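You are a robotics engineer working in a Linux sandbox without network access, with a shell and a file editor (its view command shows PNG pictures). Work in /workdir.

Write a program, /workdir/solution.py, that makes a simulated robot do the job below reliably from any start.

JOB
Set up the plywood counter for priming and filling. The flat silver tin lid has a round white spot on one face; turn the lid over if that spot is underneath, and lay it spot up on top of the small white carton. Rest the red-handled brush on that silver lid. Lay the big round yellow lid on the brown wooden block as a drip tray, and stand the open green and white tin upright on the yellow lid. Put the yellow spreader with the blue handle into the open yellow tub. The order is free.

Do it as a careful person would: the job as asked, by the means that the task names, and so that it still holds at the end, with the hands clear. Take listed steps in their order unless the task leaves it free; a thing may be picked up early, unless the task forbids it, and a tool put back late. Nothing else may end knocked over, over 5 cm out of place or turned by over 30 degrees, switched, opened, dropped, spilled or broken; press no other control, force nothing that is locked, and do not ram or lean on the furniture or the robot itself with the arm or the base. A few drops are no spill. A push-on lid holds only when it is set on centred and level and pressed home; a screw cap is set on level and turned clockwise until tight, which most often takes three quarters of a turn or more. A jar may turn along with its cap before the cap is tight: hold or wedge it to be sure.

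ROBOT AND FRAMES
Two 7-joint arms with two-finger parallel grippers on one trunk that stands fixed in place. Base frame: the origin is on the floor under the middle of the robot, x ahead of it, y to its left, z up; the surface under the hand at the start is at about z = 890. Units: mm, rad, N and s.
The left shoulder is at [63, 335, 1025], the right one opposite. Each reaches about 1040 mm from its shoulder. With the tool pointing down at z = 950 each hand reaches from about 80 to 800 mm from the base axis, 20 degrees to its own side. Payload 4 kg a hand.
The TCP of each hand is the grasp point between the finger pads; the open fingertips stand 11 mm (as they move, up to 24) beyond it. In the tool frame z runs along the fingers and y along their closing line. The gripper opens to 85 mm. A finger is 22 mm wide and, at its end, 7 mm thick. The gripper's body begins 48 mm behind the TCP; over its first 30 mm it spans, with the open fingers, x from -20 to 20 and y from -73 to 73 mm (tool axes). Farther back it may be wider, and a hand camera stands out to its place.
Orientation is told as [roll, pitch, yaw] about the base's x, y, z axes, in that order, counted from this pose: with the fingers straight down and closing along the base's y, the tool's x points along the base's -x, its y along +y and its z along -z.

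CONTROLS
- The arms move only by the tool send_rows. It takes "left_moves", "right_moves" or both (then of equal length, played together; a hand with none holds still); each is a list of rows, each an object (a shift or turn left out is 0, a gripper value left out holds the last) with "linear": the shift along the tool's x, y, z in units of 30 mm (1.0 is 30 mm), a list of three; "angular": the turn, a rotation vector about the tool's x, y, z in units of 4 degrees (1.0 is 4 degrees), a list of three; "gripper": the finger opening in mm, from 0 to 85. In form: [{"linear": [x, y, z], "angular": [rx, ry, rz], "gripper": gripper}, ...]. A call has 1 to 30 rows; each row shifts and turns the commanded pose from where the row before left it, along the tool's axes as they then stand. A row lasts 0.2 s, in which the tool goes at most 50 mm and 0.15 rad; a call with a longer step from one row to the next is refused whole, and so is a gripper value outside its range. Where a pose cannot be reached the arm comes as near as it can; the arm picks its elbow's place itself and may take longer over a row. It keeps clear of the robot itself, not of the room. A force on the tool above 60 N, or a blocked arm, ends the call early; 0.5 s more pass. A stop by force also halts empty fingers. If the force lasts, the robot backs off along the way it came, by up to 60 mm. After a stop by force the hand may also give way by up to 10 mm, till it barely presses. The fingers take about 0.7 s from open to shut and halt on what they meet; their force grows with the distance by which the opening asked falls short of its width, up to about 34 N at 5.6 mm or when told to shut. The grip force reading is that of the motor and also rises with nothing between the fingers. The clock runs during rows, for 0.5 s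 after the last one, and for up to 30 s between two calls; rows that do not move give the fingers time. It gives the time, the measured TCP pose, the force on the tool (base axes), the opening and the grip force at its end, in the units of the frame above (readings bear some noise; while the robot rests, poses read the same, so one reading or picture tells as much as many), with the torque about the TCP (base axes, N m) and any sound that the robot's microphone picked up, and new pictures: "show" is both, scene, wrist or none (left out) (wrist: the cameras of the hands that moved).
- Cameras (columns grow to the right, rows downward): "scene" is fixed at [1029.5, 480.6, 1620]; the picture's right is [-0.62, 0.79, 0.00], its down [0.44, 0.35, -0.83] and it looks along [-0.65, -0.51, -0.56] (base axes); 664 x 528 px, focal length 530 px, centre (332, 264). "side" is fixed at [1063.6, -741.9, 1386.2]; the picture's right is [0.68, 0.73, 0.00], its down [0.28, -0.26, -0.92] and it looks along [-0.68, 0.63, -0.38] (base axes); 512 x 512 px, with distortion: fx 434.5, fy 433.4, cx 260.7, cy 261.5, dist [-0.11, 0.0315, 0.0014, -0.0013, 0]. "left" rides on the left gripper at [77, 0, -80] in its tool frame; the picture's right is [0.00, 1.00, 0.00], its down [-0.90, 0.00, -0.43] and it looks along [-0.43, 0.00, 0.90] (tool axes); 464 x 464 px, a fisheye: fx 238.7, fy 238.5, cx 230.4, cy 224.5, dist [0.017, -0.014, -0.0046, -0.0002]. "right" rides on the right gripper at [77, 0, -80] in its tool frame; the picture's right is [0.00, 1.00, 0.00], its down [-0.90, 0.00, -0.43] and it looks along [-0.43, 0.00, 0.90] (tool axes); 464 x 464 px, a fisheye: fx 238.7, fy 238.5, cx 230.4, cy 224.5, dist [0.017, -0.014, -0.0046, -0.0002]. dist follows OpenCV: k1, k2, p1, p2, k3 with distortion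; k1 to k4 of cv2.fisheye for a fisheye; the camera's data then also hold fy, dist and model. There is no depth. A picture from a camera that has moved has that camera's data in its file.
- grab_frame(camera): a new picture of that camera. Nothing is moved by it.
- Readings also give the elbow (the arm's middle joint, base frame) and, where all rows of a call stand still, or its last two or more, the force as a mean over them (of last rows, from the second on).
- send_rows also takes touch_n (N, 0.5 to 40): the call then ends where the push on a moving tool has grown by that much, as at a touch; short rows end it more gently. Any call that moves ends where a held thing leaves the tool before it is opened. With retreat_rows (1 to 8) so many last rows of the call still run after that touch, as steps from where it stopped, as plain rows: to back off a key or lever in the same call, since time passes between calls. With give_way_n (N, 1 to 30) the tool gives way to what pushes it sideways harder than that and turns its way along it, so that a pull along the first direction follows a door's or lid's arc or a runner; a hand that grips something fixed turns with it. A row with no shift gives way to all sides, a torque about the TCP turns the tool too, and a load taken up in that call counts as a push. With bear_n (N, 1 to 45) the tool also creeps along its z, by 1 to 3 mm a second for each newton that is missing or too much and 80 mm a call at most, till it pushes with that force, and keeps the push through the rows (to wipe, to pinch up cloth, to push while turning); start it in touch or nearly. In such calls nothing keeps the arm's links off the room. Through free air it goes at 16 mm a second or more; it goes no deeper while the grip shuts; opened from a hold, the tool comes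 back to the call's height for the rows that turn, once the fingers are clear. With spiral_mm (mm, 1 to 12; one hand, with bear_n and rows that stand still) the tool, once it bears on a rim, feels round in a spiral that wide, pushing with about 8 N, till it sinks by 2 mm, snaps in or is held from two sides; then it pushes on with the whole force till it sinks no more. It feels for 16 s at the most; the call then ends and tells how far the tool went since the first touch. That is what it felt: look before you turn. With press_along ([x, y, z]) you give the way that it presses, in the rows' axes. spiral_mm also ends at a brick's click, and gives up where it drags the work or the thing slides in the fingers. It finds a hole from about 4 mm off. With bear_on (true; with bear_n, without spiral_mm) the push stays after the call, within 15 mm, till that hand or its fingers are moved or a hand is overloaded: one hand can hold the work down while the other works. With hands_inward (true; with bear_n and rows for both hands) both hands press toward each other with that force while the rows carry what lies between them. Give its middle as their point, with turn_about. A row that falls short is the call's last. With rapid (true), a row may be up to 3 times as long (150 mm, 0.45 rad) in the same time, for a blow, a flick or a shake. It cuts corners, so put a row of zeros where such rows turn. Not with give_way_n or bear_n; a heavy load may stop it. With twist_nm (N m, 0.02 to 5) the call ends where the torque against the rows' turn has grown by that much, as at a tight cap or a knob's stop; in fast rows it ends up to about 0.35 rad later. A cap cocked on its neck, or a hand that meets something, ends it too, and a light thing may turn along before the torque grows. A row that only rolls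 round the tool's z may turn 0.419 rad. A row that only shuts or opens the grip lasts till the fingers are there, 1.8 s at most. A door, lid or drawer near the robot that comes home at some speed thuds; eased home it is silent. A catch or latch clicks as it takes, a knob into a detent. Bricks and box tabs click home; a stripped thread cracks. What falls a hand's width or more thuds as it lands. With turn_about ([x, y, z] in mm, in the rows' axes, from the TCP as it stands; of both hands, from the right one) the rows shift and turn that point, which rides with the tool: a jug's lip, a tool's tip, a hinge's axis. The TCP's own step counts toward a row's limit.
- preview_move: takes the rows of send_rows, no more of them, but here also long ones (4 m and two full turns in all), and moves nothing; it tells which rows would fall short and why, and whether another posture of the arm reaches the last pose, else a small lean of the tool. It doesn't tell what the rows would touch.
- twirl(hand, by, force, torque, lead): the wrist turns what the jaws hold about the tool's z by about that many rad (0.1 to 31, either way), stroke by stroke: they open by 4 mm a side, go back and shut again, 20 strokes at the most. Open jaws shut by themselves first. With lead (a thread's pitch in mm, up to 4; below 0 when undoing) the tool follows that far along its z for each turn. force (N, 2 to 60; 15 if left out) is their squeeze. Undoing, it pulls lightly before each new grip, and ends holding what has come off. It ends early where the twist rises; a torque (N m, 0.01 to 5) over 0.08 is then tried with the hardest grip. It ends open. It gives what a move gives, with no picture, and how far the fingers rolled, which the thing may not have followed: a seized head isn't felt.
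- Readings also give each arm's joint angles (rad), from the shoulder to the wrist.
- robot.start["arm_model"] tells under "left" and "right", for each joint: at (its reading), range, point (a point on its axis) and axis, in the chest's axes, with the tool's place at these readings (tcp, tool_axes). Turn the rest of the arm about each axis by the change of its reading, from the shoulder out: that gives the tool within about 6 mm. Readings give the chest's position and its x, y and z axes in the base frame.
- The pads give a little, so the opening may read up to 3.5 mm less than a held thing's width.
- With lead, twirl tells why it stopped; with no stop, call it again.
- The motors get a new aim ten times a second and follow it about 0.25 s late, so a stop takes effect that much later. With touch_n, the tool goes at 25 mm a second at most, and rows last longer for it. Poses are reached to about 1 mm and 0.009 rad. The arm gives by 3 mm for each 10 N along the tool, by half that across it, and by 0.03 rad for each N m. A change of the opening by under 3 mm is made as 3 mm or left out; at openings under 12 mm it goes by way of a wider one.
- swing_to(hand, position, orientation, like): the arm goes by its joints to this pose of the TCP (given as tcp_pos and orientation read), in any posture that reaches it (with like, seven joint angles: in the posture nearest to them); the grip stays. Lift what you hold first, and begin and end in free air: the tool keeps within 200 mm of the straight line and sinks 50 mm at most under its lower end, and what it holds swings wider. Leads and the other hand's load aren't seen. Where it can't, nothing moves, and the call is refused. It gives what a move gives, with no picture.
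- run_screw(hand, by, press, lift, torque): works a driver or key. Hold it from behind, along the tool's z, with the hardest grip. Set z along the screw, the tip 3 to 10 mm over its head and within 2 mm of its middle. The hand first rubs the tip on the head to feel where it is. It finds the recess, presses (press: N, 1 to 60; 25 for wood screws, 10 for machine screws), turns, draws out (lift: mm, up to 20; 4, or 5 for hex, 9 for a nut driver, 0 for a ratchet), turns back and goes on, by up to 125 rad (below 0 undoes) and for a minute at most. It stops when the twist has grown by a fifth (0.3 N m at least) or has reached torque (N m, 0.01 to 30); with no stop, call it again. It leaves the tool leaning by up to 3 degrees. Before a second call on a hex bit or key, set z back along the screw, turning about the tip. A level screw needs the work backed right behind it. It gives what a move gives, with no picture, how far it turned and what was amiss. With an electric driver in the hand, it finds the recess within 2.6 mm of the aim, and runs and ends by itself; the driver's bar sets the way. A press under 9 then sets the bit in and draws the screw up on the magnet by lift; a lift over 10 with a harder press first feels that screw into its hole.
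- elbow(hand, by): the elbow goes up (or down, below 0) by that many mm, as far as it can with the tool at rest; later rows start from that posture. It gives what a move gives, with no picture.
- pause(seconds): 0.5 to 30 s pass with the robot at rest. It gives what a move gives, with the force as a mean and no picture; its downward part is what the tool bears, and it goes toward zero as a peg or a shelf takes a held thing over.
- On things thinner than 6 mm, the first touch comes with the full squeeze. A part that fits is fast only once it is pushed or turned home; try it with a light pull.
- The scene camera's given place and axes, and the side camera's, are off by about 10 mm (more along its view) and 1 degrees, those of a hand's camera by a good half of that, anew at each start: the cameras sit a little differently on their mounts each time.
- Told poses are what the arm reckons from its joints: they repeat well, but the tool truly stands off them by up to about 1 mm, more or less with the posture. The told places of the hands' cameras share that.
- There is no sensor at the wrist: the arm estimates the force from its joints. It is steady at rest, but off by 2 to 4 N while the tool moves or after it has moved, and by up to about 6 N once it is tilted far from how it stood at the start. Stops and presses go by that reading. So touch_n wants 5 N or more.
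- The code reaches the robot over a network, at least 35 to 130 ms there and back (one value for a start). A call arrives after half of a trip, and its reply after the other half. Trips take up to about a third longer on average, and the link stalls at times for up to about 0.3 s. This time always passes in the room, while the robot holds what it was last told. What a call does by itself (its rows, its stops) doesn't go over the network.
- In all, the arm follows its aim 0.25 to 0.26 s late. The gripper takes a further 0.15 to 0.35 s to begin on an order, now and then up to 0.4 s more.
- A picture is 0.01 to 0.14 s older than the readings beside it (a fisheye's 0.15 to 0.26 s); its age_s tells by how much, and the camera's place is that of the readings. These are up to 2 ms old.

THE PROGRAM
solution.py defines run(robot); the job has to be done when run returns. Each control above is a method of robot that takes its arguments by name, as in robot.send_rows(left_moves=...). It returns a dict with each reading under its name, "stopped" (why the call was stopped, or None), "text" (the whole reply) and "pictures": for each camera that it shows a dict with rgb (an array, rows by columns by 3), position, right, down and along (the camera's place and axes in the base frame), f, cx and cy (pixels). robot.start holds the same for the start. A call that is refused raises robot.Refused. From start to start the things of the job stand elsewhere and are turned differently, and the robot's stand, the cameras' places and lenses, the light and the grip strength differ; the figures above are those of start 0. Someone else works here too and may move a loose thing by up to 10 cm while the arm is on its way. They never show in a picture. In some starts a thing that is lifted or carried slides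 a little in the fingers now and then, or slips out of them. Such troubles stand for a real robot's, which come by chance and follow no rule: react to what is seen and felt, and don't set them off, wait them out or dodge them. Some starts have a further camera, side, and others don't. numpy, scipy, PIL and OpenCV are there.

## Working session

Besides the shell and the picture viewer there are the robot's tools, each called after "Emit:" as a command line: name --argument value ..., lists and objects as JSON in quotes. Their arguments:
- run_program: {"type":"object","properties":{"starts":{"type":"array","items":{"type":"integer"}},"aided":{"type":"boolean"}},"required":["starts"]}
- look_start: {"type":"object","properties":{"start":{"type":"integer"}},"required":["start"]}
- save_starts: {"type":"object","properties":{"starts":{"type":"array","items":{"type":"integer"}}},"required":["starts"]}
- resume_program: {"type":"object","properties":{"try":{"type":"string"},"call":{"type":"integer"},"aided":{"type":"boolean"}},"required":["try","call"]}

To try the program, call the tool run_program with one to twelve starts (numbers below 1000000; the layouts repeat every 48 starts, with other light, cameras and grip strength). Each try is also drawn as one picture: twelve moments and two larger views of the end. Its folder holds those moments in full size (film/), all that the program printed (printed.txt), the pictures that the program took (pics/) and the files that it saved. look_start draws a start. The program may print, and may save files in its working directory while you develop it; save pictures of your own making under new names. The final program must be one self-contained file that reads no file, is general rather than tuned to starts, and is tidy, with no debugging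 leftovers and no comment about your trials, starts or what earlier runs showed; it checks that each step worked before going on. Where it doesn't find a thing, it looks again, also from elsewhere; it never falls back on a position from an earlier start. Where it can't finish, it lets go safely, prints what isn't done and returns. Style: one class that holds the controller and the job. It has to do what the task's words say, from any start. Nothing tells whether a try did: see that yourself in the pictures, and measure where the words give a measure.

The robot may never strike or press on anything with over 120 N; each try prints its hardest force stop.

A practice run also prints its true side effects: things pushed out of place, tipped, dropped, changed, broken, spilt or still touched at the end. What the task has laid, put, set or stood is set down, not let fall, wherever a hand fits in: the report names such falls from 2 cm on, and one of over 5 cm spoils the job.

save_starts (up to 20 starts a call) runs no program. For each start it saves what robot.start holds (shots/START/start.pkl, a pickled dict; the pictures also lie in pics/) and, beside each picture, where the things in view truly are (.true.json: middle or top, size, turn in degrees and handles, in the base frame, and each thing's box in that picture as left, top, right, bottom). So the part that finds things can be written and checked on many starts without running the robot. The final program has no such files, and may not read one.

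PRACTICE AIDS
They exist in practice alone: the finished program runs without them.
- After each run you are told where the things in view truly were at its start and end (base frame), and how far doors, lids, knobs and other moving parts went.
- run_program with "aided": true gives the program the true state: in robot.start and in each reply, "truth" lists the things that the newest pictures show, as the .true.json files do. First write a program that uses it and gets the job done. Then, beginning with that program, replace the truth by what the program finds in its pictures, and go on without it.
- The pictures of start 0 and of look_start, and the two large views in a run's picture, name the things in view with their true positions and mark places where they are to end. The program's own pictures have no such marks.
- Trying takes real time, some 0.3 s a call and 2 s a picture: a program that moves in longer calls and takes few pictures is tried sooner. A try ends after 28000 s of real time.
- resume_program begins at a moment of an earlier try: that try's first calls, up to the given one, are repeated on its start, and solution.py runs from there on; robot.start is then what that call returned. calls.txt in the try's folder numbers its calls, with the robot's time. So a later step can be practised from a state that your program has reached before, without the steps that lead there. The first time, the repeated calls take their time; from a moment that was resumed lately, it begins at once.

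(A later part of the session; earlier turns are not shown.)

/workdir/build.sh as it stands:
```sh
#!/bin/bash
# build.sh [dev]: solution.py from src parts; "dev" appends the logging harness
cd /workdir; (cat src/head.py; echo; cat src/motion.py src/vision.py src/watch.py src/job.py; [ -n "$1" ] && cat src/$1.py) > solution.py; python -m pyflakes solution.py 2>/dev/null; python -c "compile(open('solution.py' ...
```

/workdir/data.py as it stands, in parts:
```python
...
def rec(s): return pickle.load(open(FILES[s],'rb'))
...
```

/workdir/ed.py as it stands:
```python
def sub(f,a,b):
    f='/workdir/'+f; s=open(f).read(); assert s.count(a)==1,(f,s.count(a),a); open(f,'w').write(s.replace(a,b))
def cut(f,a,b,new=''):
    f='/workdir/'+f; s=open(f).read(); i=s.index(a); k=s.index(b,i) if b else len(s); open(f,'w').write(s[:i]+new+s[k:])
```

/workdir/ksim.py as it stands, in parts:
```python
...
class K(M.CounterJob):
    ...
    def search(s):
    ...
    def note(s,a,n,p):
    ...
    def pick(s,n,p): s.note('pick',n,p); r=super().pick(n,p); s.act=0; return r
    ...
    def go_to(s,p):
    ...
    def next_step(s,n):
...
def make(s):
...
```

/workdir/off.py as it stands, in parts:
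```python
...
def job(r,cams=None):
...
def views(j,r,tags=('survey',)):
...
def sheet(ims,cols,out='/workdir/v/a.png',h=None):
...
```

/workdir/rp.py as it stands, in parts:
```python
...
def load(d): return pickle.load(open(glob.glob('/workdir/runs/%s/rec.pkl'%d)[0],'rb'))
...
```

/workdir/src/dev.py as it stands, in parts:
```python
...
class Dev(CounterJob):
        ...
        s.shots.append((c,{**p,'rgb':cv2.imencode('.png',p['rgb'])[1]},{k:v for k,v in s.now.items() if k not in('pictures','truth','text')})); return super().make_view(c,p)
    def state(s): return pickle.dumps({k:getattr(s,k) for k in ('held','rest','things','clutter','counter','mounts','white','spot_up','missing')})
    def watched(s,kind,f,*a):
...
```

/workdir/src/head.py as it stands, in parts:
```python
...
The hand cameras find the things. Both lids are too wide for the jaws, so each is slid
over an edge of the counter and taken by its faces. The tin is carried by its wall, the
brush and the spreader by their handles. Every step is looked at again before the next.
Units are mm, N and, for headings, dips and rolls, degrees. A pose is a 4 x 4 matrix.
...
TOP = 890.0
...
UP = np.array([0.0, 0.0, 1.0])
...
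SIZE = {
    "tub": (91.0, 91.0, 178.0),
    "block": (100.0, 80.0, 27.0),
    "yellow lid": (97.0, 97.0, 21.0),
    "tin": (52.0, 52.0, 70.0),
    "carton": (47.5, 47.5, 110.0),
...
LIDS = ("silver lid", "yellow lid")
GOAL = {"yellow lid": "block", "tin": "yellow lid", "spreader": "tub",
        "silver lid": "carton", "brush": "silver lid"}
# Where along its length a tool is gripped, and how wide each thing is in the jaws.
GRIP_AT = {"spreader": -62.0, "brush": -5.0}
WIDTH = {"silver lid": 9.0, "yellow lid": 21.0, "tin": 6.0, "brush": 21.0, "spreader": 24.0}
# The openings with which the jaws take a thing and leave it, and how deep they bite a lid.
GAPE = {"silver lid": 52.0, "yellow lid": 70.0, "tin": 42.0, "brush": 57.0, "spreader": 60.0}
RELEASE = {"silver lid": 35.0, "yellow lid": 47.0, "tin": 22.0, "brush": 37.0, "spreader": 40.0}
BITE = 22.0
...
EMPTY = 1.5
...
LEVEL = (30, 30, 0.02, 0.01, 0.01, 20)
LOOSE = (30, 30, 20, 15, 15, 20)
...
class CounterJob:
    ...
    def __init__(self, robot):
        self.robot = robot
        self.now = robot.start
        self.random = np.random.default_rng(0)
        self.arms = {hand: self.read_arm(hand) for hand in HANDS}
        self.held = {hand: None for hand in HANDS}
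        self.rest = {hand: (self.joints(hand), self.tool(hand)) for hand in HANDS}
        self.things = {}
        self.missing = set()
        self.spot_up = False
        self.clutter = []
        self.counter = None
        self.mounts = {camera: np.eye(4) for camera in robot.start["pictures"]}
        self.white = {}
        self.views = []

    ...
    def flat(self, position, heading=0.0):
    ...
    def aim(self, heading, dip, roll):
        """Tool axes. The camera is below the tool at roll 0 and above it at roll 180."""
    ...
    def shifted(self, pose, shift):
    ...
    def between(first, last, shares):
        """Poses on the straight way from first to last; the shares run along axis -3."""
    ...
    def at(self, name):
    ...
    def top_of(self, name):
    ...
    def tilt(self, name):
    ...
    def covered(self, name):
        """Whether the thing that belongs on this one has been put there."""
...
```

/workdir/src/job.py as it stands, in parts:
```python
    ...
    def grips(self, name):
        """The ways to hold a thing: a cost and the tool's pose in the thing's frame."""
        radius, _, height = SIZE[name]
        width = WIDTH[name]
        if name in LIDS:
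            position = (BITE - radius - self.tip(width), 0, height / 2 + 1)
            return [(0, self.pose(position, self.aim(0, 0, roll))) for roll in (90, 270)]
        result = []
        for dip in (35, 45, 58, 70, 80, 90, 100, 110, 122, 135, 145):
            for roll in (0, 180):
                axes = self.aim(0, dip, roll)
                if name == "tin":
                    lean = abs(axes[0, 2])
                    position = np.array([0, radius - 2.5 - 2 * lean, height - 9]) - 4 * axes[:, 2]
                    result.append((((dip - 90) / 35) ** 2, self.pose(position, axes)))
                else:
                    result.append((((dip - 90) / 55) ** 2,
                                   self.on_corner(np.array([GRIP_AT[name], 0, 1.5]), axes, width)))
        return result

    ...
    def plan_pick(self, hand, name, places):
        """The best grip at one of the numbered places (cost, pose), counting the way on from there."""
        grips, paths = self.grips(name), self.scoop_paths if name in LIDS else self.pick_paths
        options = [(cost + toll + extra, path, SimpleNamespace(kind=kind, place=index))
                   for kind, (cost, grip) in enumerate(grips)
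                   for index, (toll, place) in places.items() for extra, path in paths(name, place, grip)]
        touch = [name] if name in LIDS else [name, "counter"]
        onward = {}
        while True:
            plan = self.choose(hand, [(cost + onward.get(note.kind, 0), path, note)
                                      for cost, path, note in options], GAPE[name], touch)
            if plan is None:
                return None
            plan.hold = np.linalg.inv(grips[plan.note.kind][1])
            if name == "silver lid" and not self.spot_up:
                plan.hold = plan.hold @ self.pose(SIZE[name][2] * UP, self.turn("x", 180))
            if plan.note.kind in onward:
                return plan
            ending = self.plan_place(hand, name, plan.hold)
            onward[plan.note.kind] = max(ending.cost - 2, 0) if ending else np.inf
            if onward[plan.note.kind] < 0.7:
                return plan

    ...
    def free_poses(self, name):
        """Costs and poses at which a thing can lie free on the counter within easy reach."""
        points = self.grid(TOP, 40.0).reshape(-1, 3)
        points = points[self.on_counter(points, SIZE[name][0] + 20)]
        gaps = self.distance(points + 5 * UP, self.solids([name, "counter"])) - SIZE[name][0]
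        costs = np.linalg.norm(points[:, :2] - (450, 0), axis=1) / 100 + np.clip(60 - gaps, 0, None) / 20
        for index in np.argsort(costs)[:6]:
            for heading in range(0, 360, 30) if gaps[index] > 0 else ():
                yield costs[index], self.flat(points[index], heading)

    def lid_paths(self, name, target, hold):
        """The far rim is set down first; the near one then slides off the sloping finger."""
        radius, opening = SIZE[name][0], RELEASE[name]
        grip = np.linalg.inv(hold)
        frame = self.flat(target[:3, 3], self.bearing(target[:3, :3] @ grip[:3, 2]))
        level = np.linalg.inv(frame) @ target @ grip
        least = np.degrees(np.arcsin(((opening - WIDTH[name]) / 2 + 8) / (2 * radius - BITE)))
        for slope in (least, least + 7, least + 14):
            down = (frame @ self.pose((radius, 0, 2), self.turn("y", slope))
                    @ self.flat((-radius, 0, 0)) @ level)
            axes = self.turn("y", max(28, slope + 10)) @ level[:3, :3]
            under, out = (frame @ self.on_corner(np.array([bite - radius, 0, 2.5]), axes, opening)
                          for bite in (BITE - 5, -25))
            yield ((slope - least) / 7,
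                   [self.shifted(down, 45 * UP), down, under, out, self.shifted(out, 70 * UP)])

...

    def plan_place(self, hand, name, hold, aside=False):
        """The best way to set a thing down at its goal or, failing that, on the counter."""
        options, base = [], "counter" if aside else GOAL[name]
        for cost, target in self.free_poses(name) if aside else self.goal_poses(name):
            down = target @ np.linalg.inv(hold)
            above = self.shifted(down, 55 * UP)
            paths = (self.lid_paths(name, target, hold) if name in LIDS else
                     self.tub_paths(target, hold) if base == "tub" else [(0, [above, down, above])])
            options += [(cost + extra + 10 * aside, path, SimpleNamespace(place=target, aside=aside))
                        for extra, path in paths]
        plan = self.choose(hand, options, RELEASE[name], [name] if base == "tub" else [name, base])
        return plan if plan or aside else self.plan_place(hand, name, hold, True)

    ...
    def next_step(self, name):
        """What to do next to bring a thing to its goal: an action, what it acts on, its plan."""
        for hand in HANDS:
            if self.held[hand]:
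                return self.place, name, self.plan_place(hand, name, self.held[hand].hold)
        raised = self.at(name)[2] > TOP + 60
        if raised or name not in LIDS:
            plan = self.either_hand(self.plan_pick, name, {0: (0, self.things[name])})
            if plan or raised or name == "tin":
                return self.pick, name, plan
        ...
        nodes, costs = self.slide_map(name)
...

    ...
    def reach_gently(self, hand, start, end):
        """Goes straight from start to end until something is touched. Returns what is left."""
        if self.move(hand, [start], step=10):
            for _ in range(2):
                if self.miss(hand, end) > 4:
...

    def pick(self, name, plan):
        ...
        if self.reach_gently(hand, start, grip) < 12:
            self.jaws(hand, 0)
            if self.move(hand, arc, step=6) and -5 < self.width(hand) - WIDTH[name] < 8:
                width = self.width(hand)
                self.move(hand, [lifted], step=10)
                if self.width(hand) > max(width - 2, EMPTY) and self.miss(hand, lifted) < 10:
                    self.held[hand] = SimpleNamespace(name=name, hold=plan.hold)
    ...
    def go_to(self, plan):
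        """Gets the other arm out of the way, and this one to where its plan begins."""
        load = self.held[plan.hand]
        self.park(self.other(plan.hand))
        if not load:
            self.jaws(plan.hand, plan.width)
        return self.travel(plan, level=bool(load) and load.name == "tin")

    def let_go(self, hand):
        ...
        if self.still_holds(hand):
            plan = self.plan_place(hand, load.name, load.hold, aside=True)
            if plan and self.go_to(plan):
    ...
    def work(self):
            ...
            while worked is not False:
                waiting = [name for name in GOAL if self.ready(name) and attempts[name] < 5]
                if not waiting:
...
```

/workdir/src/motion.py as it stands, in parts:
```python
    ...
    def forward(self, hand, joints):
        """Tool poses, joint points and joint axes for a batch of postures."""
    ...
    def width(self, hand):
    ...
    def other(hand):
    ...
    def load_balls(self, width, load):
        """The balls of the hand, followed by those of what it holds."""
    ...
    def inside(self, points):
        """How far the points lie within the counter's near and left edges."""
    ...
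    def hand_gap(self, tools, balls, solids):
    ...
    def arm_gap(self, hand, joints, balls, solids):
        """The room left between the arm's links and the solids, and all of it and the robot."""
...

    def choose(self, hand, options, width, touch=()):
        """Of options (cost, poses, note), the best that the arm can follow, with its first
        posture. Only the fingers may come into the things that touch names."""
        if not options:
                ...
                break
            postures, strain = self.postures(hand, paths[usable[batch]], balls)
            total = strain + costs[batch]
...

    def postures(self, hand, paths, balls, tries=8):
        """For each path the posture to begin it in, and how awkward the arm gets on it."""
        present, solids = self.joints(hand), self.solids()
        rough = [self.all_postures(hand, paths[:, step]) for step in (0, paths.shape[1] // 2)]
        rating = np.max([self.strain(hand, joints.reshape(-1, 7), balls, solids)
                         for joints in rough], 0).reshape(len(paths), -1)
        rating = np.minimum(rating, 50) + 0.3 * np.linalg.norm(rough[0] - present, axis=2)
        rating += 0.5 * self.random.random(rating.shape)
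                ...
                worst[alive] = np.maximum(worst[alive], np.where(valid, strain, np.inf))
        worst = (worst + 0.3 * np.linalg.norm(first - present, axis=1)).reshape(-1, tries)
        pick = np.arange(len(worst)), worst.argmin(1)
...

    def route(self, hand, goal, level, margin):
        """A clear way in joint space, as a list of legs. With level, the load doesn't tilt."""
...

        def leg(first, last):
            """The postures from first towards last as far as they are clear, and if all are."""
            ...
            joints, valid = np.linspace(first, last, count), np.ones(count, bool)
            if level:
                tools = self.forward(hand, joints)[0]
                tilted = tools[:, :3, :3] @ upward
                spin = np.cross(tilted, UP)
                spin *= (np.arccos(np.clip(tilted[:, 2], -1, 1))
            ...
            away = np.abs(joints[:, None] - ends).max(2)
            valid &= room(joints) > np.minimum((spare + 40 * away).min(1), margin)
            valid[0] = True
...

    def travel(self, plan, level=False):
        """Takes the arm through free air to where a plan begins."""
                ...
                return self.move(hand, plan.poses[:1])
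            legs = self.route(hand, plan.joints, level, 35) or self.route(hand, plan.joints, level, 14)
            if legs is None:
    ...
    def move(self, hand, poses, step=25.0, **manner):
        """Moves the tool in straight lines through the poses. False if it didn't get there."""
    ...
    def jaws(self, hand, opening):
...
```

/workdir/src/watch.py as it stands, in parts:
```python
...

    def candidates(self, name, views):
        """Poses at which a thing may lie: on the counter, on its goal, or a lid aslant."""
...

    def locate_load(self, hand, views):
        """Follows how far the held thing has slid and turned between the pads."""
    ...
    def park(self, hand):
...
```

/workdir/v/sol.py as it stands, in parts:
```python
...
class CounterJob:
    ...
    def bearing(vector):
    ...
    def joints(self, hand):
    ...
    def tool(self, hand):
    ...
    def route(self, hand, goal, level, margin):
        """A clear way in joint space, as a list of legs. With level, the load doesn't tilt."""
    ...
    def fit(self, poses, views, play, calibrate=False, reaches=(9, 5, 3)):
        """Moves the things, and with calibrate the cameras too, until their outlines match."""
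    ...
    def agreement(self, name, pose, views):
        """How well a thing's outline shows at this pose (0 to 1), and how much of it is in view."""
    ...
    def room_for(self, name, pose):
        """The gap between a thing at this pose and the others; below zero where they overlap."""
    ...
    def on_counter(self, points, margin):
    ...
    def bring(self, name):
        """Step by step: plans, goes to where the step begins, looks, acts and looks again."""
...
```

```bash
cd /workdir && python rp.py 4 110 016_start24:272:bru 016_start24:473:bru 016_start9:305:bru; python inh.py '016_*' | sort -k3,3 -s | cut -c1-200
```

```text
016_start15 438 bru dip 58 w 22.0 f 27 truth-nominal (tool) [2. 0. 5.] (world) [ 4.  2. -3.] truth-seen [2. 0. 2.] tilt nom 0 seen 0 true 4
016_start24 473 bru dip 80 w 21.8 f 38 truth-nominal (tool) [-1.  0.  0.] (world) [ 0.  1. -0.] truth-seen [0. 0. 2.] tilt nom 0 seen 0 true 1
016_start4 298 bru dip 70 w 22.1 f 30 truth-nominal (tool) [2. 0. 1.] (world) [-1. -0. -1.] truth-seen [1. 0. 0.] tilt nom 0 seen 0 true 1
016_start9 305 bru dip 70 w 22.1 f 39 truth-nominal (tool) [-1.  1.  0.] (world) [0. 1. 0.] truth-seen [1. 1. 1.] tilt nom 0 seen 0 true 1
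016_start15 256 sil dip 14 w 9.3 f 27 truth-nominal (tool) [-1. -2.  3.] (world) [ 2.  1. -3.] truth-seen [ 1. -2.  2.] tilt nom 14 seen 14 true 14
016_start24 252 sil dip 13 w 8.9 f 38 truth-nominal (tool) [8. 1. 2.] (world) [-6. -5. -1.] truth-seen [1. 1. 2.] tilt nom 13 seen 13 true 13
016_start4 262 sil dip 13 w 9.1 f 30 truth-nominal (tool) [ 5.  1. -3.] (world) [-4.  5.  0.] truth-seen [-1.  1. -2.] tilt nom 13 seen 13 true 14
016_start9 268 sil dip 14 w 8.9 f 38 truth-nominal (tool) [ 1.  0. -4.] (world) [-2.  4.  1.] truth-seen [1. 0. 3.] tilt nom 14 seen 14 true 14
016_start15 399 spr dip 37 w 24.1 f 27 truth-nominal (tool) [ 2. -0. -1.] (world) [-0.  0.  2.] truth-seen [ 3. -0.  2.] tilt nom 53 seen 53 true 127
016_start24 157 spr dip 70 w 24.1 f 38 truth-nominal (tool) [ 3. -0.  1.] (world) [1. 3. 0.] truth-seen [ 3. -0. -0.] tilt nom 0 seen 0 true 0
016_start24 187 spr dip 37 w 24.1 f 38 truth-nominal (tool) [3. 1. 9.] (world) [ 9. -1. -3.] truth-seen [ 4.  1. -1.] tilt nom 53 seen 53 true 59
016_start4 184 spr dip 37 w 24.0 f 30 truth-nominal (tool) [ 1.  0. -0.] (world) [-0. -0.  1.] truth-seen [ 6.  0. -3.] tilt nom 53 seen 53 true 53
016_start9 166 spr dip 58 w 24.1 f 39 truth-nominal (tool) [-1.  1.  1.] (world) [ 1.  1. -0.] truth-seen [ 0.  1. -1.] tilt nom 0 seen 0 true 0
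016_start9 203 spr dip 37 w 24.1 f 39 truth-nominal (tool) [ 4. -0.  0.] (world) [2. 0. 3.] truth-seen [ 5. -0. -1.] tilt nom 53 seen 53 true 53
016_start15 340 tin dip 35 w 7.2 f 27 truth-nominal (tool) [2. 0. 8.] (world) [ 6.  0. -6.] truth-seen [6. 0. 0.] tilt nom 0 seen 0 true 7
016_start24 120 tin dip 35 w 9.2 f 38 truth-nominal (tool) [3. 1. 1.] (world) [-1.  1. -3.] truth-seen [ 8.  1. -1.] tilt nom 0 seen 0 true 4
016_start4 142 tin dip 70 w 5.6 f 28 truth-nominal (tool) [ 1. -0. -0.] (world) [ 0. -0.  1.] truth-seen [ 2. -0.  3.] tilt nom 0 seen 0 true 1
016_start9 114 tin dip 80 w 5.6 f 38 truth-nominal (tool) [ 1.  1. -2.] (world) [ 1. -1.  2.] truth-seen [1. 1. 2.] tilt nom 0 seen 0 true 1
016_start9 120 tin dip 80 w 5.6 f 38 truth-nominal (tool) [1. 1. 3.] (world) [ 2. -1. -2.] truth-seen [1. 1. 3.] tilt nom 0 seen 0 true 1
016_start15 75 yel dip  7 w 20.0 f 27 truth-nominal (tool) [ 1.  4. -0.] (world) [-1. -1. -4.] truth-seen [2. 4. 1.] tilt nom 7 seen 7 true 10
016_start24 80 yel dip 14 w 19.6 f 38 truth-nominal (tool) [-2. 13. -6.] (world) [ -8.  -2. -11.] truth-seen [-1. 13.  1.] tilt nom 14 seen 14 true 22
016_start4 99 yel dip 14 w 20.0 f 30 truth-nominal (tool) [-0. -8.  1.] (world) [-1. -1. -8.] truth-seen [ 2. -8.  0.] tilt nom 14 seen 14 true 20
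016_start9 79 yel dip 14 w 20.1 f 39 truth-nominal (tool) [ 2. -7. -3.] (world) [-4. -2. -6.] truth-seen [ 2. -7.  2.] tilt nom 14 seen 14 true 19
```

View /workdir/v/a.png

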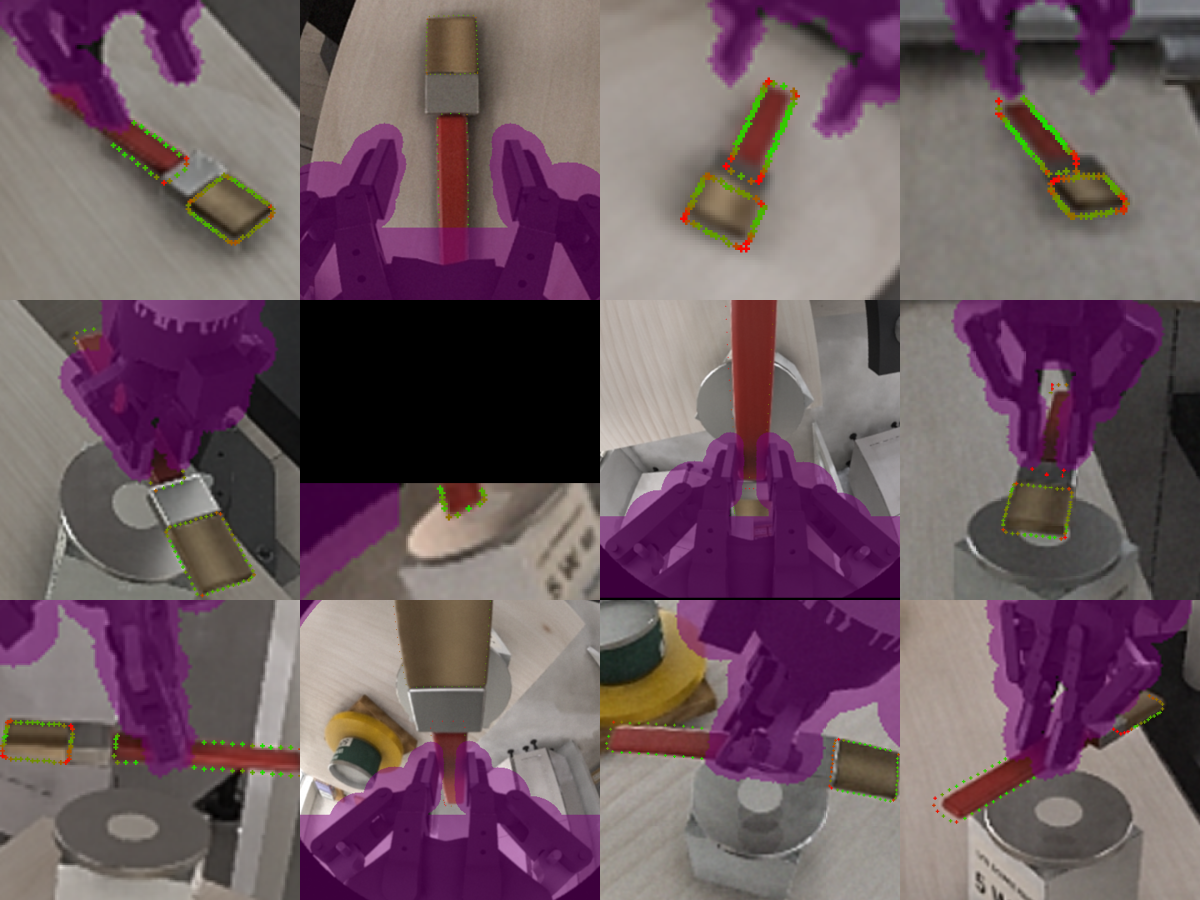

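```bash
cd /workdir && cat > d11.py <<'E'
from ksim import *
k=make(11); print([(np.linalg.inv(c[0])[:3,3].round(),c[1].round()) for c in k.clutter], k.counter.span)
k.search(); k.bring('yellow lid')
a,n,p=k.next_step('tin'); k.go_to(p); k.pick(n,p); a,n,p=k.next_step('tin')
h=p.hand; print(k.joints(h),p.joints,k.tool(h)[:3,3],p.poses[0][:3,3],k.bearing(k.tool(h)[:3,2]),k.bearing(p.poses[0][:3,2]),p.cost)
for i in range(3): t=time.time(); r=k.route(h,p.joints,True,14); print(r and len(r),time.time()-t)
E
python d11.py; python - <<'E'
import sys; sys.argv=['x']
exec(open('/workdir/rp.py').read().split("if __name__")[0])
import data; r=data.rec(11); j=job(r); V=views(j,r); sheet([V[i].rgb[...,::-1] for i in (5,6,8)],3,h=460)
E
```

```text
[(array([1000., -150.,  935.]), array([50., 50., 45.])), (array([1080., -335.,  959.]), array([55., 50., 69.])), (array([1155., -405., 1000.]), array([ 45.,  45., 110.]))] 952.0
[ 0.01  0.63 -0.24  1.21  0.43  1.09  2.24] [ 0.74  0.82  0.77  0.76  2.35 -1.46  0.81] [691.32 309.45 998.44] [ 648.96  -43.93 1056.25] 31.753391989810623 -60.00000000000002 1.1251807670825797
None 10.736404180526733
None 10.08774709701538
None 9.811629056930542
```

View /workdir/v/a.png

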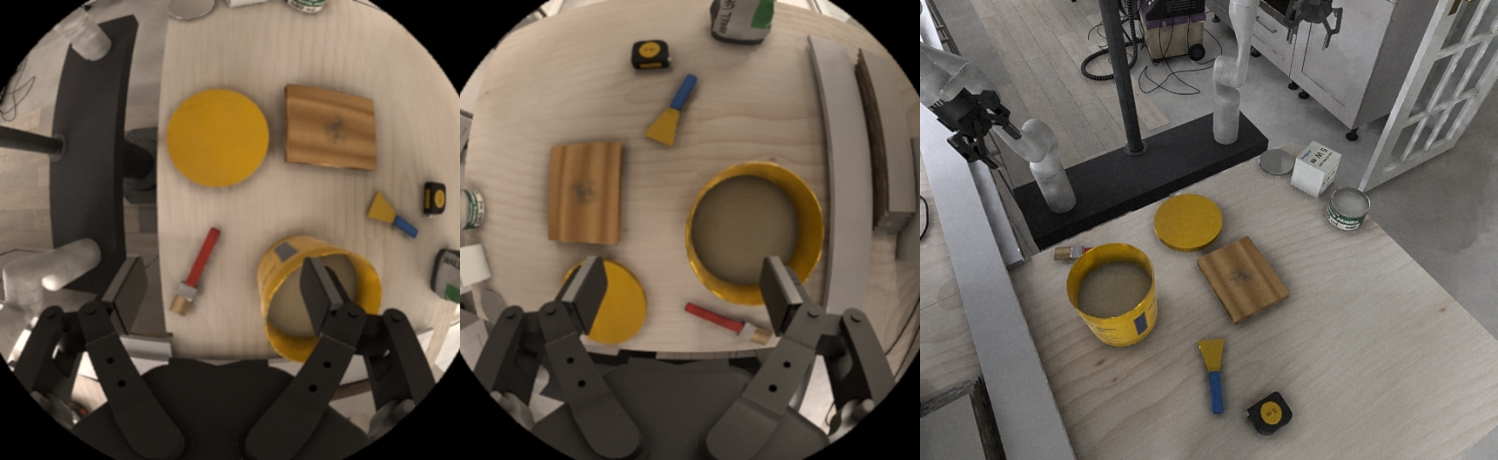

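```bash
cd /workdir && python - <<'E'
from ed import *
sub('src/motion.py','''    def choose(self, hand, options, width, touch=()):
        """Of options (cost, poses, note), the best that the arm can follow, with its first
        posture. Only the fingers may come into the things that touch names."""''','''    def choose(self, hand, options, width, touch=(), carry_from=None):
        """Of options (cost, poses, note), the best that the arm can follow, with its first
        posture. Only the fingers may come into the things that touch names. With a load, the
        arm keeps close to the posture that it carries it from."""''')
sub('src/motion.py','self.postures(hand, paths[usable[batch]], balls)','self.postures(hand, paths[usable[batch]], balls, carry_from)')
sub('src/motion.py','''    def postures(self, hand, paths, balls, tries=8):''','''    def postures(self, hand, paths, balls, carry_from, tries=8):''')
sub('src/motion.py','''        present, solids = self.joints(hand), self.solids()
''','''        present, toll = (self.joints(hand), 0.3) if carry_from is None else (carry_from, 0.9)
        solids = self.solids()
''')
sub('src/motion.py','np.minimum(rating, 50) + 0.3 * np','np.minimum(rating, 50) + toll * np')
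sub('src/motion.py','(worst + 0.3 * np.linalg','(worst + toll * np.linalg')
sub('src/job.py','def plan_place(self, hand, name, hold, aside=False):','def plan_place(self, hand, name, hold, joints, aside=False):')
sub('src/job.py','''        plan = self.choose(hand, options, RELEASE[name], [name] if base == "tub" else [name, base])
        return plan if plan or aside else self.plan_place(hand, name, hold, True)''','''        touch = [name] if base == "tub" else [name, base]
        plan = self.choose(hand, options, RELEASE[name], touch, joints)
        return plan if plan or aside else self.plan_place(hand, name, hold, joints, True)''')
sub('src/job.py','''self.plan_place(hand, name, plan.hold)
            onward[plan.note.kind] = max(ending.cost - 2, 0)''','''self.plan_place(hand, name, plan.hold, plan.joints)
            onward[plan.note.kind] = max(ending.cost - 3, 0)''')
sub('src/job.py','self.plan_place(hand, name, self.held[hand].hold)','self.plan_place(hand, name, self.held[hand].hold, self.joints(hand))')
sub('src/job.py','self.plan_place(hand, load.name, load.hold, aside=True)','self.plan_place(hand, load.name, load.hold, self.joints(hand), aside=True)')
sub('src/job.py','self.width(hand) > max(width - 2, EMPTY) and','self.width(hand) > np.clip(width - 2, EMPTY, 6.2) and')
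sub('src/head.py','"brush": -5.0}','"brush": 39.0}')
sub('src/head.py','"brush": 21.0, "spreader": 24.0}','"brush": 38.0, "spreader": 24.0}')
sub('src/head.py','"brush": 57.0, "spreader": 60.0}','"brush": 68.0, "spreader": 60.0}')
sub('src/head.py','"brush": 37.0, "spreader": 40.0}','"brush": 54.0, "spreader": 40.0}')
sub('src/head.py','The tin is carried by its wall, the\nbrush and the spreader by their handles.','The tin is carried by its wall, the\nbrush by its ferrule and the spreader by its handle.')
sub('src/job.py','np.array([GRIP_AT[name], 0, 1.5])','np.array([GRIP_AT[name], 0, -0.5])')
sub('src/job.py','above = self.shifted(down, 55 * UP)','above = self.shifted(down, 40 * UP)')
sub('src/job.py','[self.shifted(down, 45 * UP), down, under','[self.shifted(down, 35 * UP), down, under')
sub('src/job.py','''        """Goes straight from start to end until something is touched. Returns what is left."""
        if self.move(hand, [start], step=10):
''','''        """Goes straight from start to end, by touch on the last 45 mm. Returns what is left."""
        share = max(0, 1 - 45 / np.linalg.norm((end - start)[:3, 3]))
        if self.move(hand, [start, *self.between(start, end, [share])], step=15):
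''')
E
./build.sh dev; V=1 timeout 500 python ksim.py 11 | cut -c1-250 | head -40
```

```text
1505 solution.py
slide yellow lid right 0.4 [460. -50. 937.] -> [ 377. -112.  984.] hd 75 dip 90 [ 0.8   0.48  0.29  1.45 -0.14  1.23  0.82] t 4
pick yellow lid right 2.4 [304. -53. 906.] -> [312. -60. 998.] hd -40 dip 19 [ 1.43  0.9  -0.25  1.71  0.88  1.72  1.87] t 6
place yellow lid right 2.4 [605.   3. 976.] -> [ 570.   12. 1025.] hd -14 dip 14 [ 0.93  0.76 -0.13  1.71  1.69  1.27  2.27] t 6
pick tin left 0.5 [643. 309. 954.] -> [643. 309. 999.] hd -28 dip 80 [ 0.37  0.64  0.72  1.25 -0.54  1.28  0.84] t 7
place tin left 3.3 [ 644.  -33. 1001.] -> [ 644.  -33. 1041.] hd -74 dip 79 [ 0.55  0.96  0.34  0.35 -0.42  1.73  0.85] t 8
pick spreader right 13.8 [ 915. -230.  914.] -> [ 915. -230.  959.] hd -25 dip 45 [ 0.53  1.18  1.    0.64 -0.5   0.88 -0.58] t 9
place spreader right 13.2 [526. 113. 914.] -> [526. 113. 954.] hd -29 dip 45 [ 1.42  0.97  0.76  1.08  0.2   1.17 -1.55] t 10
pick spreader right 0.3 [540. 106. 914.] -> [540. 106. 959.] hd -29 dip 79 [ 0.97  0.88  0.44  0.82 -0.17  1.43 -1.2 ] t 14
place spreader right 3.3 [ 637. -373.  998.] -> [ 636. -370. 1226.] hd -74 dip 44 [ 0.87  0.74  1.06  1.01  0.44  1.42 -1.35] t 14
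slide silver lid left 1.6 [390. 309. 927.] -> [362. 220. 972.] hd -45 dip 90 [ 0.7   0.16  0.75  1.98 -0.12  1.05  0.88] t 18
pick silver lid right 2.7 [308. 208. 900.] -> [313. 209. 964.] hd 10 dip 19 [ 1.48  0.94 -0.39  1.71  1.58  1.53  2.11] t 21
place silver lid right 2.7 [ 513.  301. 1031.] -> [ 513.  265. 1104.] hd 90 dip 13 [ 0.31  0.89 -0.61  1.36  1.74 -0.59  0.59] t 22
pick brush left 1.3 [ 402. -348.  913.] -> [ 402. -348.  958.] hd -115 dip 45 [ 0.83  0.96 -0.    0.89 -0.82  1.09  1.5 ] t 26
place brush left 2.6 [ 519.  333. 1032.] -> [ 519.  333. 1072.] hd -75 dip 45 [-0.25  0.41  0.35  1.57 -0.87  1.54  2.1 ] t 26
11 | sye-r0.4/90 Gye-r2.4/19 Pye-r2.4/14 Gti-l0.5/80 Pti-l3.3/79 Gsp-r13.8/45 Psp-r13.2/45ASIDE Gsp-r0.3/79 Psp-r3.3/44 ssi-l1.6/90 Gsi-r2.7/19 Psi-r2.7/13 Gbr-l1.3/45 Pbr-l2.6/45 | n141 l22 26s
```

```bash
cd /workdir && python - <<'E'
from ed import *
cut('src/motion.py','    def route(self','        def leg(first','''    def route(self, hand, goal, margin):
        """A clear way in joint space, as a list of legs. A load stays low over the counter and
        away from its edges and the open vessels, and the tin stays upright."""
        arm, start, load = self.arms[hand], self.joints(hand), self.held[hand]
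        balls, solids = self.load_balls(self.width(hand), load), self.solids()
        ends = np.array([start, goal])
        first_tool, last_tool = self.forward(hand, ends)[0]

        def room(joints):
            tools = self.forward(hand, joints)[0]
            gaps = [self.hand_gap(tools, balls, solids), self.arm_gap(hand, joints, balls, solids)]
            if load:
                middle = (tools @ load.hold)[:, :3, 3]
                height = max((tool @ load.hold)[2, 3] for tool in (first_tool, last_tool))
                gaps += [self.inside(middle) / 2.5, (height + 250 - middle[:, 2]) / 5]
                gaps += [np.hypot(*(middle - self.at(name))[:, :2].T) - SIZE[name][0]
                         for name in ("tub", "tin")
                         if name in self.things and name not in (load.name, GOAL[load.name])]
            return np.array(gaps)

        spare = room(ends) - 2

''')
sub('src/motion.py','''            if level:
                tools = self.forward(hand, joints)[0]
                tilted = tools[:, :3, :3] @ upward
''','''            if load and load.name == "tin":
                tools = self.forward(hand, joints)[0]
                tilted = tools[:, :3, :3] @ first_tool[2, :3]
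''')
sub('src/motion.py','valid &= room(joints) > np.minimum((spare + 40 * away).min(1), margin)','valid &= (room(joints) > np.minimum((spare[:, None] + 30 * away).min(2), margin)).all(0)')
sub('src/motion.py','def travel(self, plan, level=False):','def travel(self, plan):')
sub('src/motion.py','self.route(hand, plan.joints, level, 35) or self.route(hand, plan.joints, level, 14)','self.route(hand, plan.joints, 35) or self.route(hand, plan.joints, 14)')
sub('src/job.py','''        load = self.held[plan.hand]
        self.park(self.other(plan.hand))
        if not load:
            self.jaws(plan.hand, plan.width)
        return self.travel(plan, level=bool(load) and load.name == "tin")''','''        self.park(self.other(plan.hand))
        if not self.held[plan.hand]:
            self.jaws(plan.hand, plan.width)
        return self.travel(plan)''')
sub('src/job.py','''        costs = np.linalg.norm(points[:, :2] - (450, 0), axis=1) / 100 + np.clip(60 - gaps, 0, None) / 20
        for index in np.argsort(costs)[:6]:
            for heading in range(0, 360, 30) if gaps[index] > 0 else ():
                yield costs[index], self.flat(points[index], heading)''','''        costs = np.linalg.norm(points[:, :2] - (430, self.at(GOAL[name])[1] / 3), axis=1) / 100
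        costs += np.clip(40 - gaps, 0, None) / 20 + 100 * (gaps < 0)
        for index in np.argsort(costs)[:8]:
            for heading in range(0, 360, 30) if gaps[index] > 0 else ():
                yield costs[index] + self.random.random(), self.flat(points[index], heading)''')
sub('src/job.py','''        touch = [name] if name in LIDS else [name, "counter"]
''','''        below = [other for other in self.things if self.top_of(other)[2] < self.at(name)[2] + 5]
        touch = [name] if name in LIDS else [name, "counter", *below]
''')
sub('src/job.py','attempts[name] < 5','attempts[name] < 9')
cut('src/watch.py','    def candidates','    def locate_load','''    def usual_poses(self, name, views):
        """Poses at which a thing may lie: on the counter, on its goal, or a lid aslant."""
        guesses = self.guesses(name, views, TOP)
        for pose in guesses + self.guesses_on(name, views, GOAL.get(name)):
            yield 0.0, self.fit({name: pose}, views, LEVEL)[name]
        if name == "silver lid":
            for pose in guesses[:2] + self.guesses(name, views, TOP + 25, 2):
                for heading in range(0, 360, 60):
                    aslant = self.pose((*pose[:2, 3], TOP + 20), self.aim(heading, -70, 0))
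                    yield -0.055, self.fit({name: aslant}, views, LOOSE, reaches=(9, 7, 5, 3))[name]

    def fallen_poses(self, name, views):
        """Poses at which a thing may have landed, on or against the other things."""
        guesses = self.guesses(name, views, TOP + 12, 2)
        for base in ("block", "yellow lid", "tin", "carton"):
            guesses += self.guesses_on(name, views, base)
        for pose in guesses:
            yield -0.055, self.fit({name: pose}, views, LOOSE, reaches=(12, 9, 7, 5, 3))[name]

    def guesses_on(self, name, views, base):
        if base not in self.things or base in (name, "tub"):
            return []
        top = self.top_of(base)
        return [pose for pose in self.guesses(name, views, top[2])
                if np.linalg.norm(pose[:3, 3] - top) < SIZE[base][0] + 30][:2]

    def locate(self, name, views, search=False):
        """Updates a thing's pose from the views. False if they show that it has gone."""
        rated = [(0.33, None)]
        if name in self.things:
            known = self.things[name]
            pose = self.fit({name: known}, views, LOOSE if self.tilt(name) > 5 else LEVEL)[name]
            (score, seen), (before, _) = (self.agreement(name, each, views) for each in (pose, known))
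            if seen < 12:
                score, pose = 0.45, known
            elif score < before + min(np.linalg.norm((pose - known)[:3, 3]) / 100, 0.06) - 0.02:
                score, pose = before, known
            if (score >= 0.45 and not search) or (score > 0.15 and self.covered(name)):
                self.things[name] = pose
                return True
            rated.append((score + 0.06, pose))
        for poses in (self.usual_poses, self.fallen_poses):
            for bonus, pose in poses(name, views):
                if self.room_for(name, pose) > -12 and self.on_counter(pose[:3, 3], 0):
                    score, seen = self.agreement(name, pose, views)
                    rated.append((bonus + score * (seen + 1) / (seen + 8), pose))
            score, pose = max(rated, key=lambda pair: pair[0])
            if score > 0.48 or name not in self.handled:
                break
        if pose is not None:
            self.things[name] = pose
        return pose is not None

''')
sub('src/head.py','''        self.missing = set()
''','''        self.missing = set()
        self.handled = set()
''')
sub('src/job.py','''            self.jaws(hand, 0)
            if self.move(hand, arc''','''            self.jaws(hand, 0)
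            self.handled.add(name)
            if self.move(hand, arc''')
sub('src/dev.py',"'spot_up','missing')","'spot_up','missing','handled')")
E
./build.sh dev; (sh both.sh ksim.py 300 > v/ks.txt 2>&1 &) 
```

```text
1526 solution.py
```

Emit:
run_program --starts '[8,27,39,34,17,13]' --aided true

```text
start 8: the program ran to its end; ended at 656 s after 424 calls; force stops 0; side effects: none; picture: runs/017_start8/film.png
truly, at the start (base frame, mm): primer tin lid middle [867.0, 148.0, 894.0], turned 92.0 degrees; downlight box middle [733.0, 144.0, 945.0], turned 92.0 degrees; filler tub lid middle [410.0, -100.0, 906.0], turned -90.0 degrees; oak worktop offcut middle [777.0, -13.0, 903.0], turned 4.0 degrees; primer tin middle [645.0, 318.0, 925.0], turned 105.0 degrees; plastic spreader middle [660.0, -184.0, 898.0], turned 12.0 degrees; yellow filler tub middle [603.0, -377.0, 979.0], turned 8.0 degrees; paint brush middle [374.0, -419.0, 896.0], turned 56.0 degrees
truly, at the end (base frame, mm): primer tin lid middle [735.0, 144.0, 1004.0], turned 136.0 degrees; downlight box middle [733.0, 144.0, 945.0], turned 92.0 degrees; filler tub lid middle [774.0, -11.0, 929.0], turned -50.0 degrees; oak worktop offcut middle [777.0, -13.0, 903.0], turned 4.0 degrees; primer tin middle [773.0, -9.0, 968.0], turned 53.0 degrees; yellow filler tub middle [603.0, -377.0, 979.0], turned 8.0 degrees; paint brush middle [746.0, 150.0, 1015.0], turned -150.0 degrees
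truly, parts that move: peninsula top drawer slides from 0 (shut) to 410 (open) mm: 0 at the start, 0 to 0 on the way, 0 at the end; peninsula middle drawer slides from 0 (shut) to 410 (open) mm: 0 at the start, 0 to 0 on the way, 0 at the end
| sye-r90@36 Gye-r20@61 [77 look yellow lid err 10 ] Pye-r14@77 Gti-l58@98 Pti-l58@117 STOP 146 stopped in row 5 (right hand): the held thing left the tool; the commanded pose is now the measured 
Gsp-r90@142!FAIL | ssi-l50@190 ssi-l40@206 Gsi-l0@230 Psi-l13@248 [257 look silver lid err 9 ] [275 look silver lid err 9 ] Gbr-r58@275 Pbr-r58@293 STOP 319 stopped in row 5 (right hand): the held thing left the tool; the commanded pose is now the measured 
Gsp-r80@315!FAIL | Gsp-r90@369 Psp-r55@384 | cpu 115

start 27: the program ran to its end; ended at 1081 s after 653 calls; force stops 0; side effects: none; picture: runs/017_start27/film.png
truly, at the start (base frame, mm): primer tin lid middle [766.0, 28.0, 911.0], turned 87.0 degrees; downlight box middle [631.0, 41.0, 945.0], turned 86.0 degrees; filler tub lid middle [460.0, -50.0, 906.0], turned -90.0 degrees; oak worktop offcut middle [896.0, 65.0, 903.0], turned -171.0 degrees; primer tin middle [730.0, 260.0, 925.0], turned -145.0 degrees; plastic spreader middle [812.0, -167.0, 898.0], turned 24.0 degrees; yellow filler tub middle [632.0, -339.0, 979.0], turned 88.0 degrees; paint brush middle [425.0, -321.0, 896.0], turned -85.0 degrees
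truly, at the end (base frame, mm): primer tin lid middle [627.0, 41.0, 1004.0], turned -179.0 degrees; downlight box middle [629.0, 43.0, 945.0], turned 85.0 degrees; filler tub lid middle [895.0, 68.0, 933.0], turned -161.0 degrees; oak worktop offcut middle [896.0, 65.0, 903.0], turned -171.0 degrees; primer tin middle [896.0, 66.0, 973.0], turned -155.0 degrees; yellow filler tub middle [632.0, -339.0, 979.0], turned 88.0 degrees; paint brush middle [618.0, 43.0, 1015.0], turned 1.0 degrees
truly, parts that move: peninsula top drawer slides from 0 (shut) to 410 (open) mm: 0 at the start, 0 to 0 on the way, 0 at the end; peninsula middle drawer slides from 0 (shut) to 410 (open) mm: 0 at the start, 0 to 0 on the way, 0 at the end
| ssi-r62@35!FAIL | Gsp-r80@78 Psp-r65@94 ssi-l75@113!FAIL | ssi-r62@160!FAIL | NOPLAN-slide-si@192 | ssi-r62@229!FAIL | NOPLAN-slide-si@261 | ssi-r62@298!FAIL | NOPLAN-slide-si@330 | ssi-r62@367 [377 look silver lid moved 113 ] sye-r90@384 Gye-l20@414 [449 look gone ['silver lid']] Pye-l14@449 Gti-l45@468 [480 look gone ['silver lid']] Pti-l45@480 [489 look gone ['silver lid']] ssi-r75@500 ssi-r75@520 ssi-r90@537 Gsi-l32@562 Psi-l13@580 Gbr-r70@599 Pbr-r70@616 | cpu 244

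start 39: the program ran to its end; ended at 438 s after 303 calls; force stops 0; side effects: none; picture: runs/017_start39/film.png
truly, at the start (base frame, mm): primer tin lid middle [574.0, 308.0, 919.0], turned 55.0 degrees; downlight box middle [485.0, 350.0, 945.0], turned 61.0 degrees; filler tub lid middle [460.0, -50.0, 906.0], turned -90.0 degrees; oak worktop offcut middle [856.0, 63.0, 903.0], turned -122.0 degrees; primer tin middle [670.0, 268.0, 925.0], turned 78.0 degrees; plastic spreader middle [710.0, -173.0, 898.0], turned -12.0 degrees; yellow filler tub middle [603.0, -348.0, 979.0], turned 95.0 degrees; paint brush middle [421.0, -347.0, 896.0], turned -117.0 degrees
truly, at the end (base frame, mm): primer tin lid middle [487.0, 354.0, 1004.0], turned -47.0 degrees; downlight box middle [484.0, 351.0, 945.0], turned 62.0 degrees; filler tub lid middle [851.0, 64.0, 934.0], turned -50.0 degrees; oak worktop offcut middle [856.0, 63.0, 903.0], turned -122.0 degrees; primer tin middle [851.0, 63.0, 973.0], turned 65.0 degrees; yellow filler tub middle [603.0, -348.0, 979.0], turned 95.0 degrees; paint brush middle [491.0, 364.0, 1015.0], turned -119.0 degrees
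truly, parts that move: peninsula top drawer slides from 0 (shut) to 410 (open) mm: 0 at the start, 0 to 0 on the way, 0 at the end; peninsula middle drawer slides from 0 (shut) to 410 (open) mm: 0 at the start, 0 to 0 on the way, 0 at the end
| sye-r90@35 Gye-r20@58 Pye-r7@76 Gti-l58@97 [109 look silver lid moved 25 ] Pti-l58@115 Gsp-r80@141 Psp-r65@159 ssi-l90@179 Gsi-l20@201 Psi-l13@225 Gbr-r58@247 Pbr-r58@264 | cpu 80

start 34: the program ran to its end; ended at 605 s after 422 calls; force stops 0; side effects: none; picture: runs/017_start34/film.png
truly, at the start (base frame, mm): primer tin lid middle [785.0, -10.0, 894.0], turned 10.0 degrees; downlight box middle [762.0, 122.0, 945.0], turned 10.0 degrees; filler tub lid middle [510.0, -100.0, 906.0], turned -90.0 degrees; oak worktop offcut middle [979.0, 94.0, 903.0], turned -174.0 degrees; primer tin middle [792.0, 294.0, 925.0], turned -63.0 degrees; plastic spreader middle [748.0, -153.0, 898.0], turned -133.0 degrees; yellow filler tub middle [849.0, -417.0, 979.0], turned -116.0 degrees; paint brush middle [510.0, -316.0, 896.0], turned -103.0 degrees
truly, at the end (base frame, mm): primer tin lid middle [761.0, 123.0, 1004.0], turned -70.0 degrees; downlight box middle [762.0, 122.0, 945.0], turned 10.0 degrees; filler tub lid middle [975.0, 94.0, 933.0], turned -29.0 degrees; oak worktop offcut middle [979.0, 94.0, 903.0], turned -174.0 degrees; primer tin middle [971.0, 97.0, 973.0], turned -118.0 degrees; yellow filler tub middle [849.0, -417.0, 979.0], turned -116.0 degrees; paint brush middle [770.0, 125.0, 1015.0], turned -149.0 degrees
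truly, parts that move: peninsula top drawer slides from 0 (shut) to 410 (open) mm: 0 at the start, 0 to 0 on the way, 0 at the end; peninsula middle drawer slides from 0 (shut) to 410 (open) mm: 0 at the start, 0 to 0 on the way, 0 at the end
| sye-r90@35 Gye-r20@57 Pye-r14@87 Gti-l35@108 Pti-l35@144 Gsp-r45@171 [185 look silver lid err 14 ] Psp-r45@185ASIDE [194 look silver lid err 14 ] [205 look silver lid err 14 ] Gsp-r80@205 [228 look silver lid err 9 ] Psp-r80@228ASIDE [237 look silver lid err 9 ] [244 look silver lid err 9 ] Gsp-r80@244 Psp-r45@258 ssi-r62@274 ssi-r90@290 Gsi-l20@316 Psi-l13@340 Gbr-r45@360 Pbr-r45@376 | cpu 111

start 17: the program ran to its end; ended at 501 s after 356 calls; force stops 0; side effects: none; picture: runs/017_start17/film.png
truly, at the start (base frame, mm): primer tin lid middle [238.0, 244.0, 894.0], turned -178.0 degrees; downlight box middle [242.0, 110.0, 945.0], turned -178.0 degrees; filler tub lid middle [310.0, -100.0, 906.0], turned -90.0 degrees; oak worktop offcut middle [664.0, -11.0, 903.0], turned 8.0 degrees; primer tin middle [729.0, 295.0, 925.0], turned -65.0 degrees; plastic spreader middle [710.0, -323.0, 898.0], turned -87.0 degrees; yellow filler tub middle [542.0, -426.0, 979.0], turned -73.0 degrees; paint brush middle [320.0, -320.0, 896.0], turned -114.0 degrees
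truly, at the end (base frame, mm): primer tin lid middle [249.0, 114.0, 1004.0], turned -32.0 degrees; downlight box middle [244.0, 113.0, 945.0], turned -178.0 degrees; filler tub lid middle [664.0, -13.0, 933.0], turned -104.0 degrees; oak worktop offcut middle [664.0, -11.0, 903.0], turned 8.0 degrees; primer tin middle [666.0, -15.0, 973.0], turned -56.0 degrees; yellow filler tub middle [542.0, -426.0, 979.0], turned -73.0 degrees; paint brush middle [250.0, 119.0, 1015.0], turned -136.0 degrees
truly, parts that move: peninsula top drawer slides from 0 (shut) to 410 (open) mm: 0 at the start, 0 to 0 on the way, 0 at the end
| sye-r90@35 sye-l90@55 Gye-l0@78 Pye-l14@98 Gti-l80@120 Pti-l80@133 Gsp-r90@153 STOP 160 stopped (right hand): the held thing left the tool; the commanded pose is now the measured one
LOST@160 | ssi-l62@199 Gsi-l20@223 Psi-l13@241 Gbr-l58@268 Pbr-l58@282 Gsp-r80@301 Psp-r45@316 | cpu 85

start 13: the program ran to its end; ended at 541 s after 366 calls; force stops 0; side effects: none; picture: runs/017_start13/film.png
truly, at the start (base frame, mm): primer tin lid middle [794.0, -40.0, 894.0], turned 112.0 degrees; downlight box middle [668.0, -1.0, 945.0], turned 83.0 degrees; filler tub lid middle [460.0, -50.0, 906.0], turned -90.0 degrees; oak worktop offcut middle [889.0, 79.0, 903.0], turned -25.0 degrees; primer tin middle [758.0, 302.0, 925.0], turned -62.0 degrees; plastic spreader middle [806.0, -295.0, 898.0], turned 8.0 degrees; yellow filler tub middle [610.0, -378.0, 979.0], turned -90.0 degrees; paint brush middle [426.0, -313.0, 896.0], turned -77.0 degrees
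truly, at the end (base frame, mm): primer tin lid middle [669.0, -4.0, 1004.0], turned 169.0 degrees; downlight box middle [668.0, -1.0, 945.0], turned 83.0 degrees; filler tub lid middle [891.0, 78.0, 933.0], turned -66.0 degrees; oak worktop offcut middle [889.0, 79.0, 903.0], turned -25.0 degrees; primer tin middle [892.0, 78.0, 973.0], turned -103.0 degrees; yellow filler tub middle [610.0, -378.0, 979.0], turned -90.0 degrees; paint brush middle [658.0, -1.0, 1015.0], turned -14.0 degrees
truly, parts that move: peninsula top drawer slides from 0 (shut) to 410 (open) mm: 0 at the start, 0 to 0 on the way, 0 at the end; peninsula middle drawer slides from 0 (shut) to 410 (open) mm: 0 at the start, 0 to 0 on the way, 0 at the end
| sye-r90@35 Gye-r20@60 Pye-r14@78 Gti-l45@99 Pti-l45@113 Gsp-r80@139 Psp-r80@155ASIDE Gsp-r90@177 Psp-r55@194 ssi-r62@215 ssi-r62@231 ssi-r90@247 Gsi-l32@272 Psi-l13@292 Gbr-r58@313 Pbr-r58@329 | cpu 100
```

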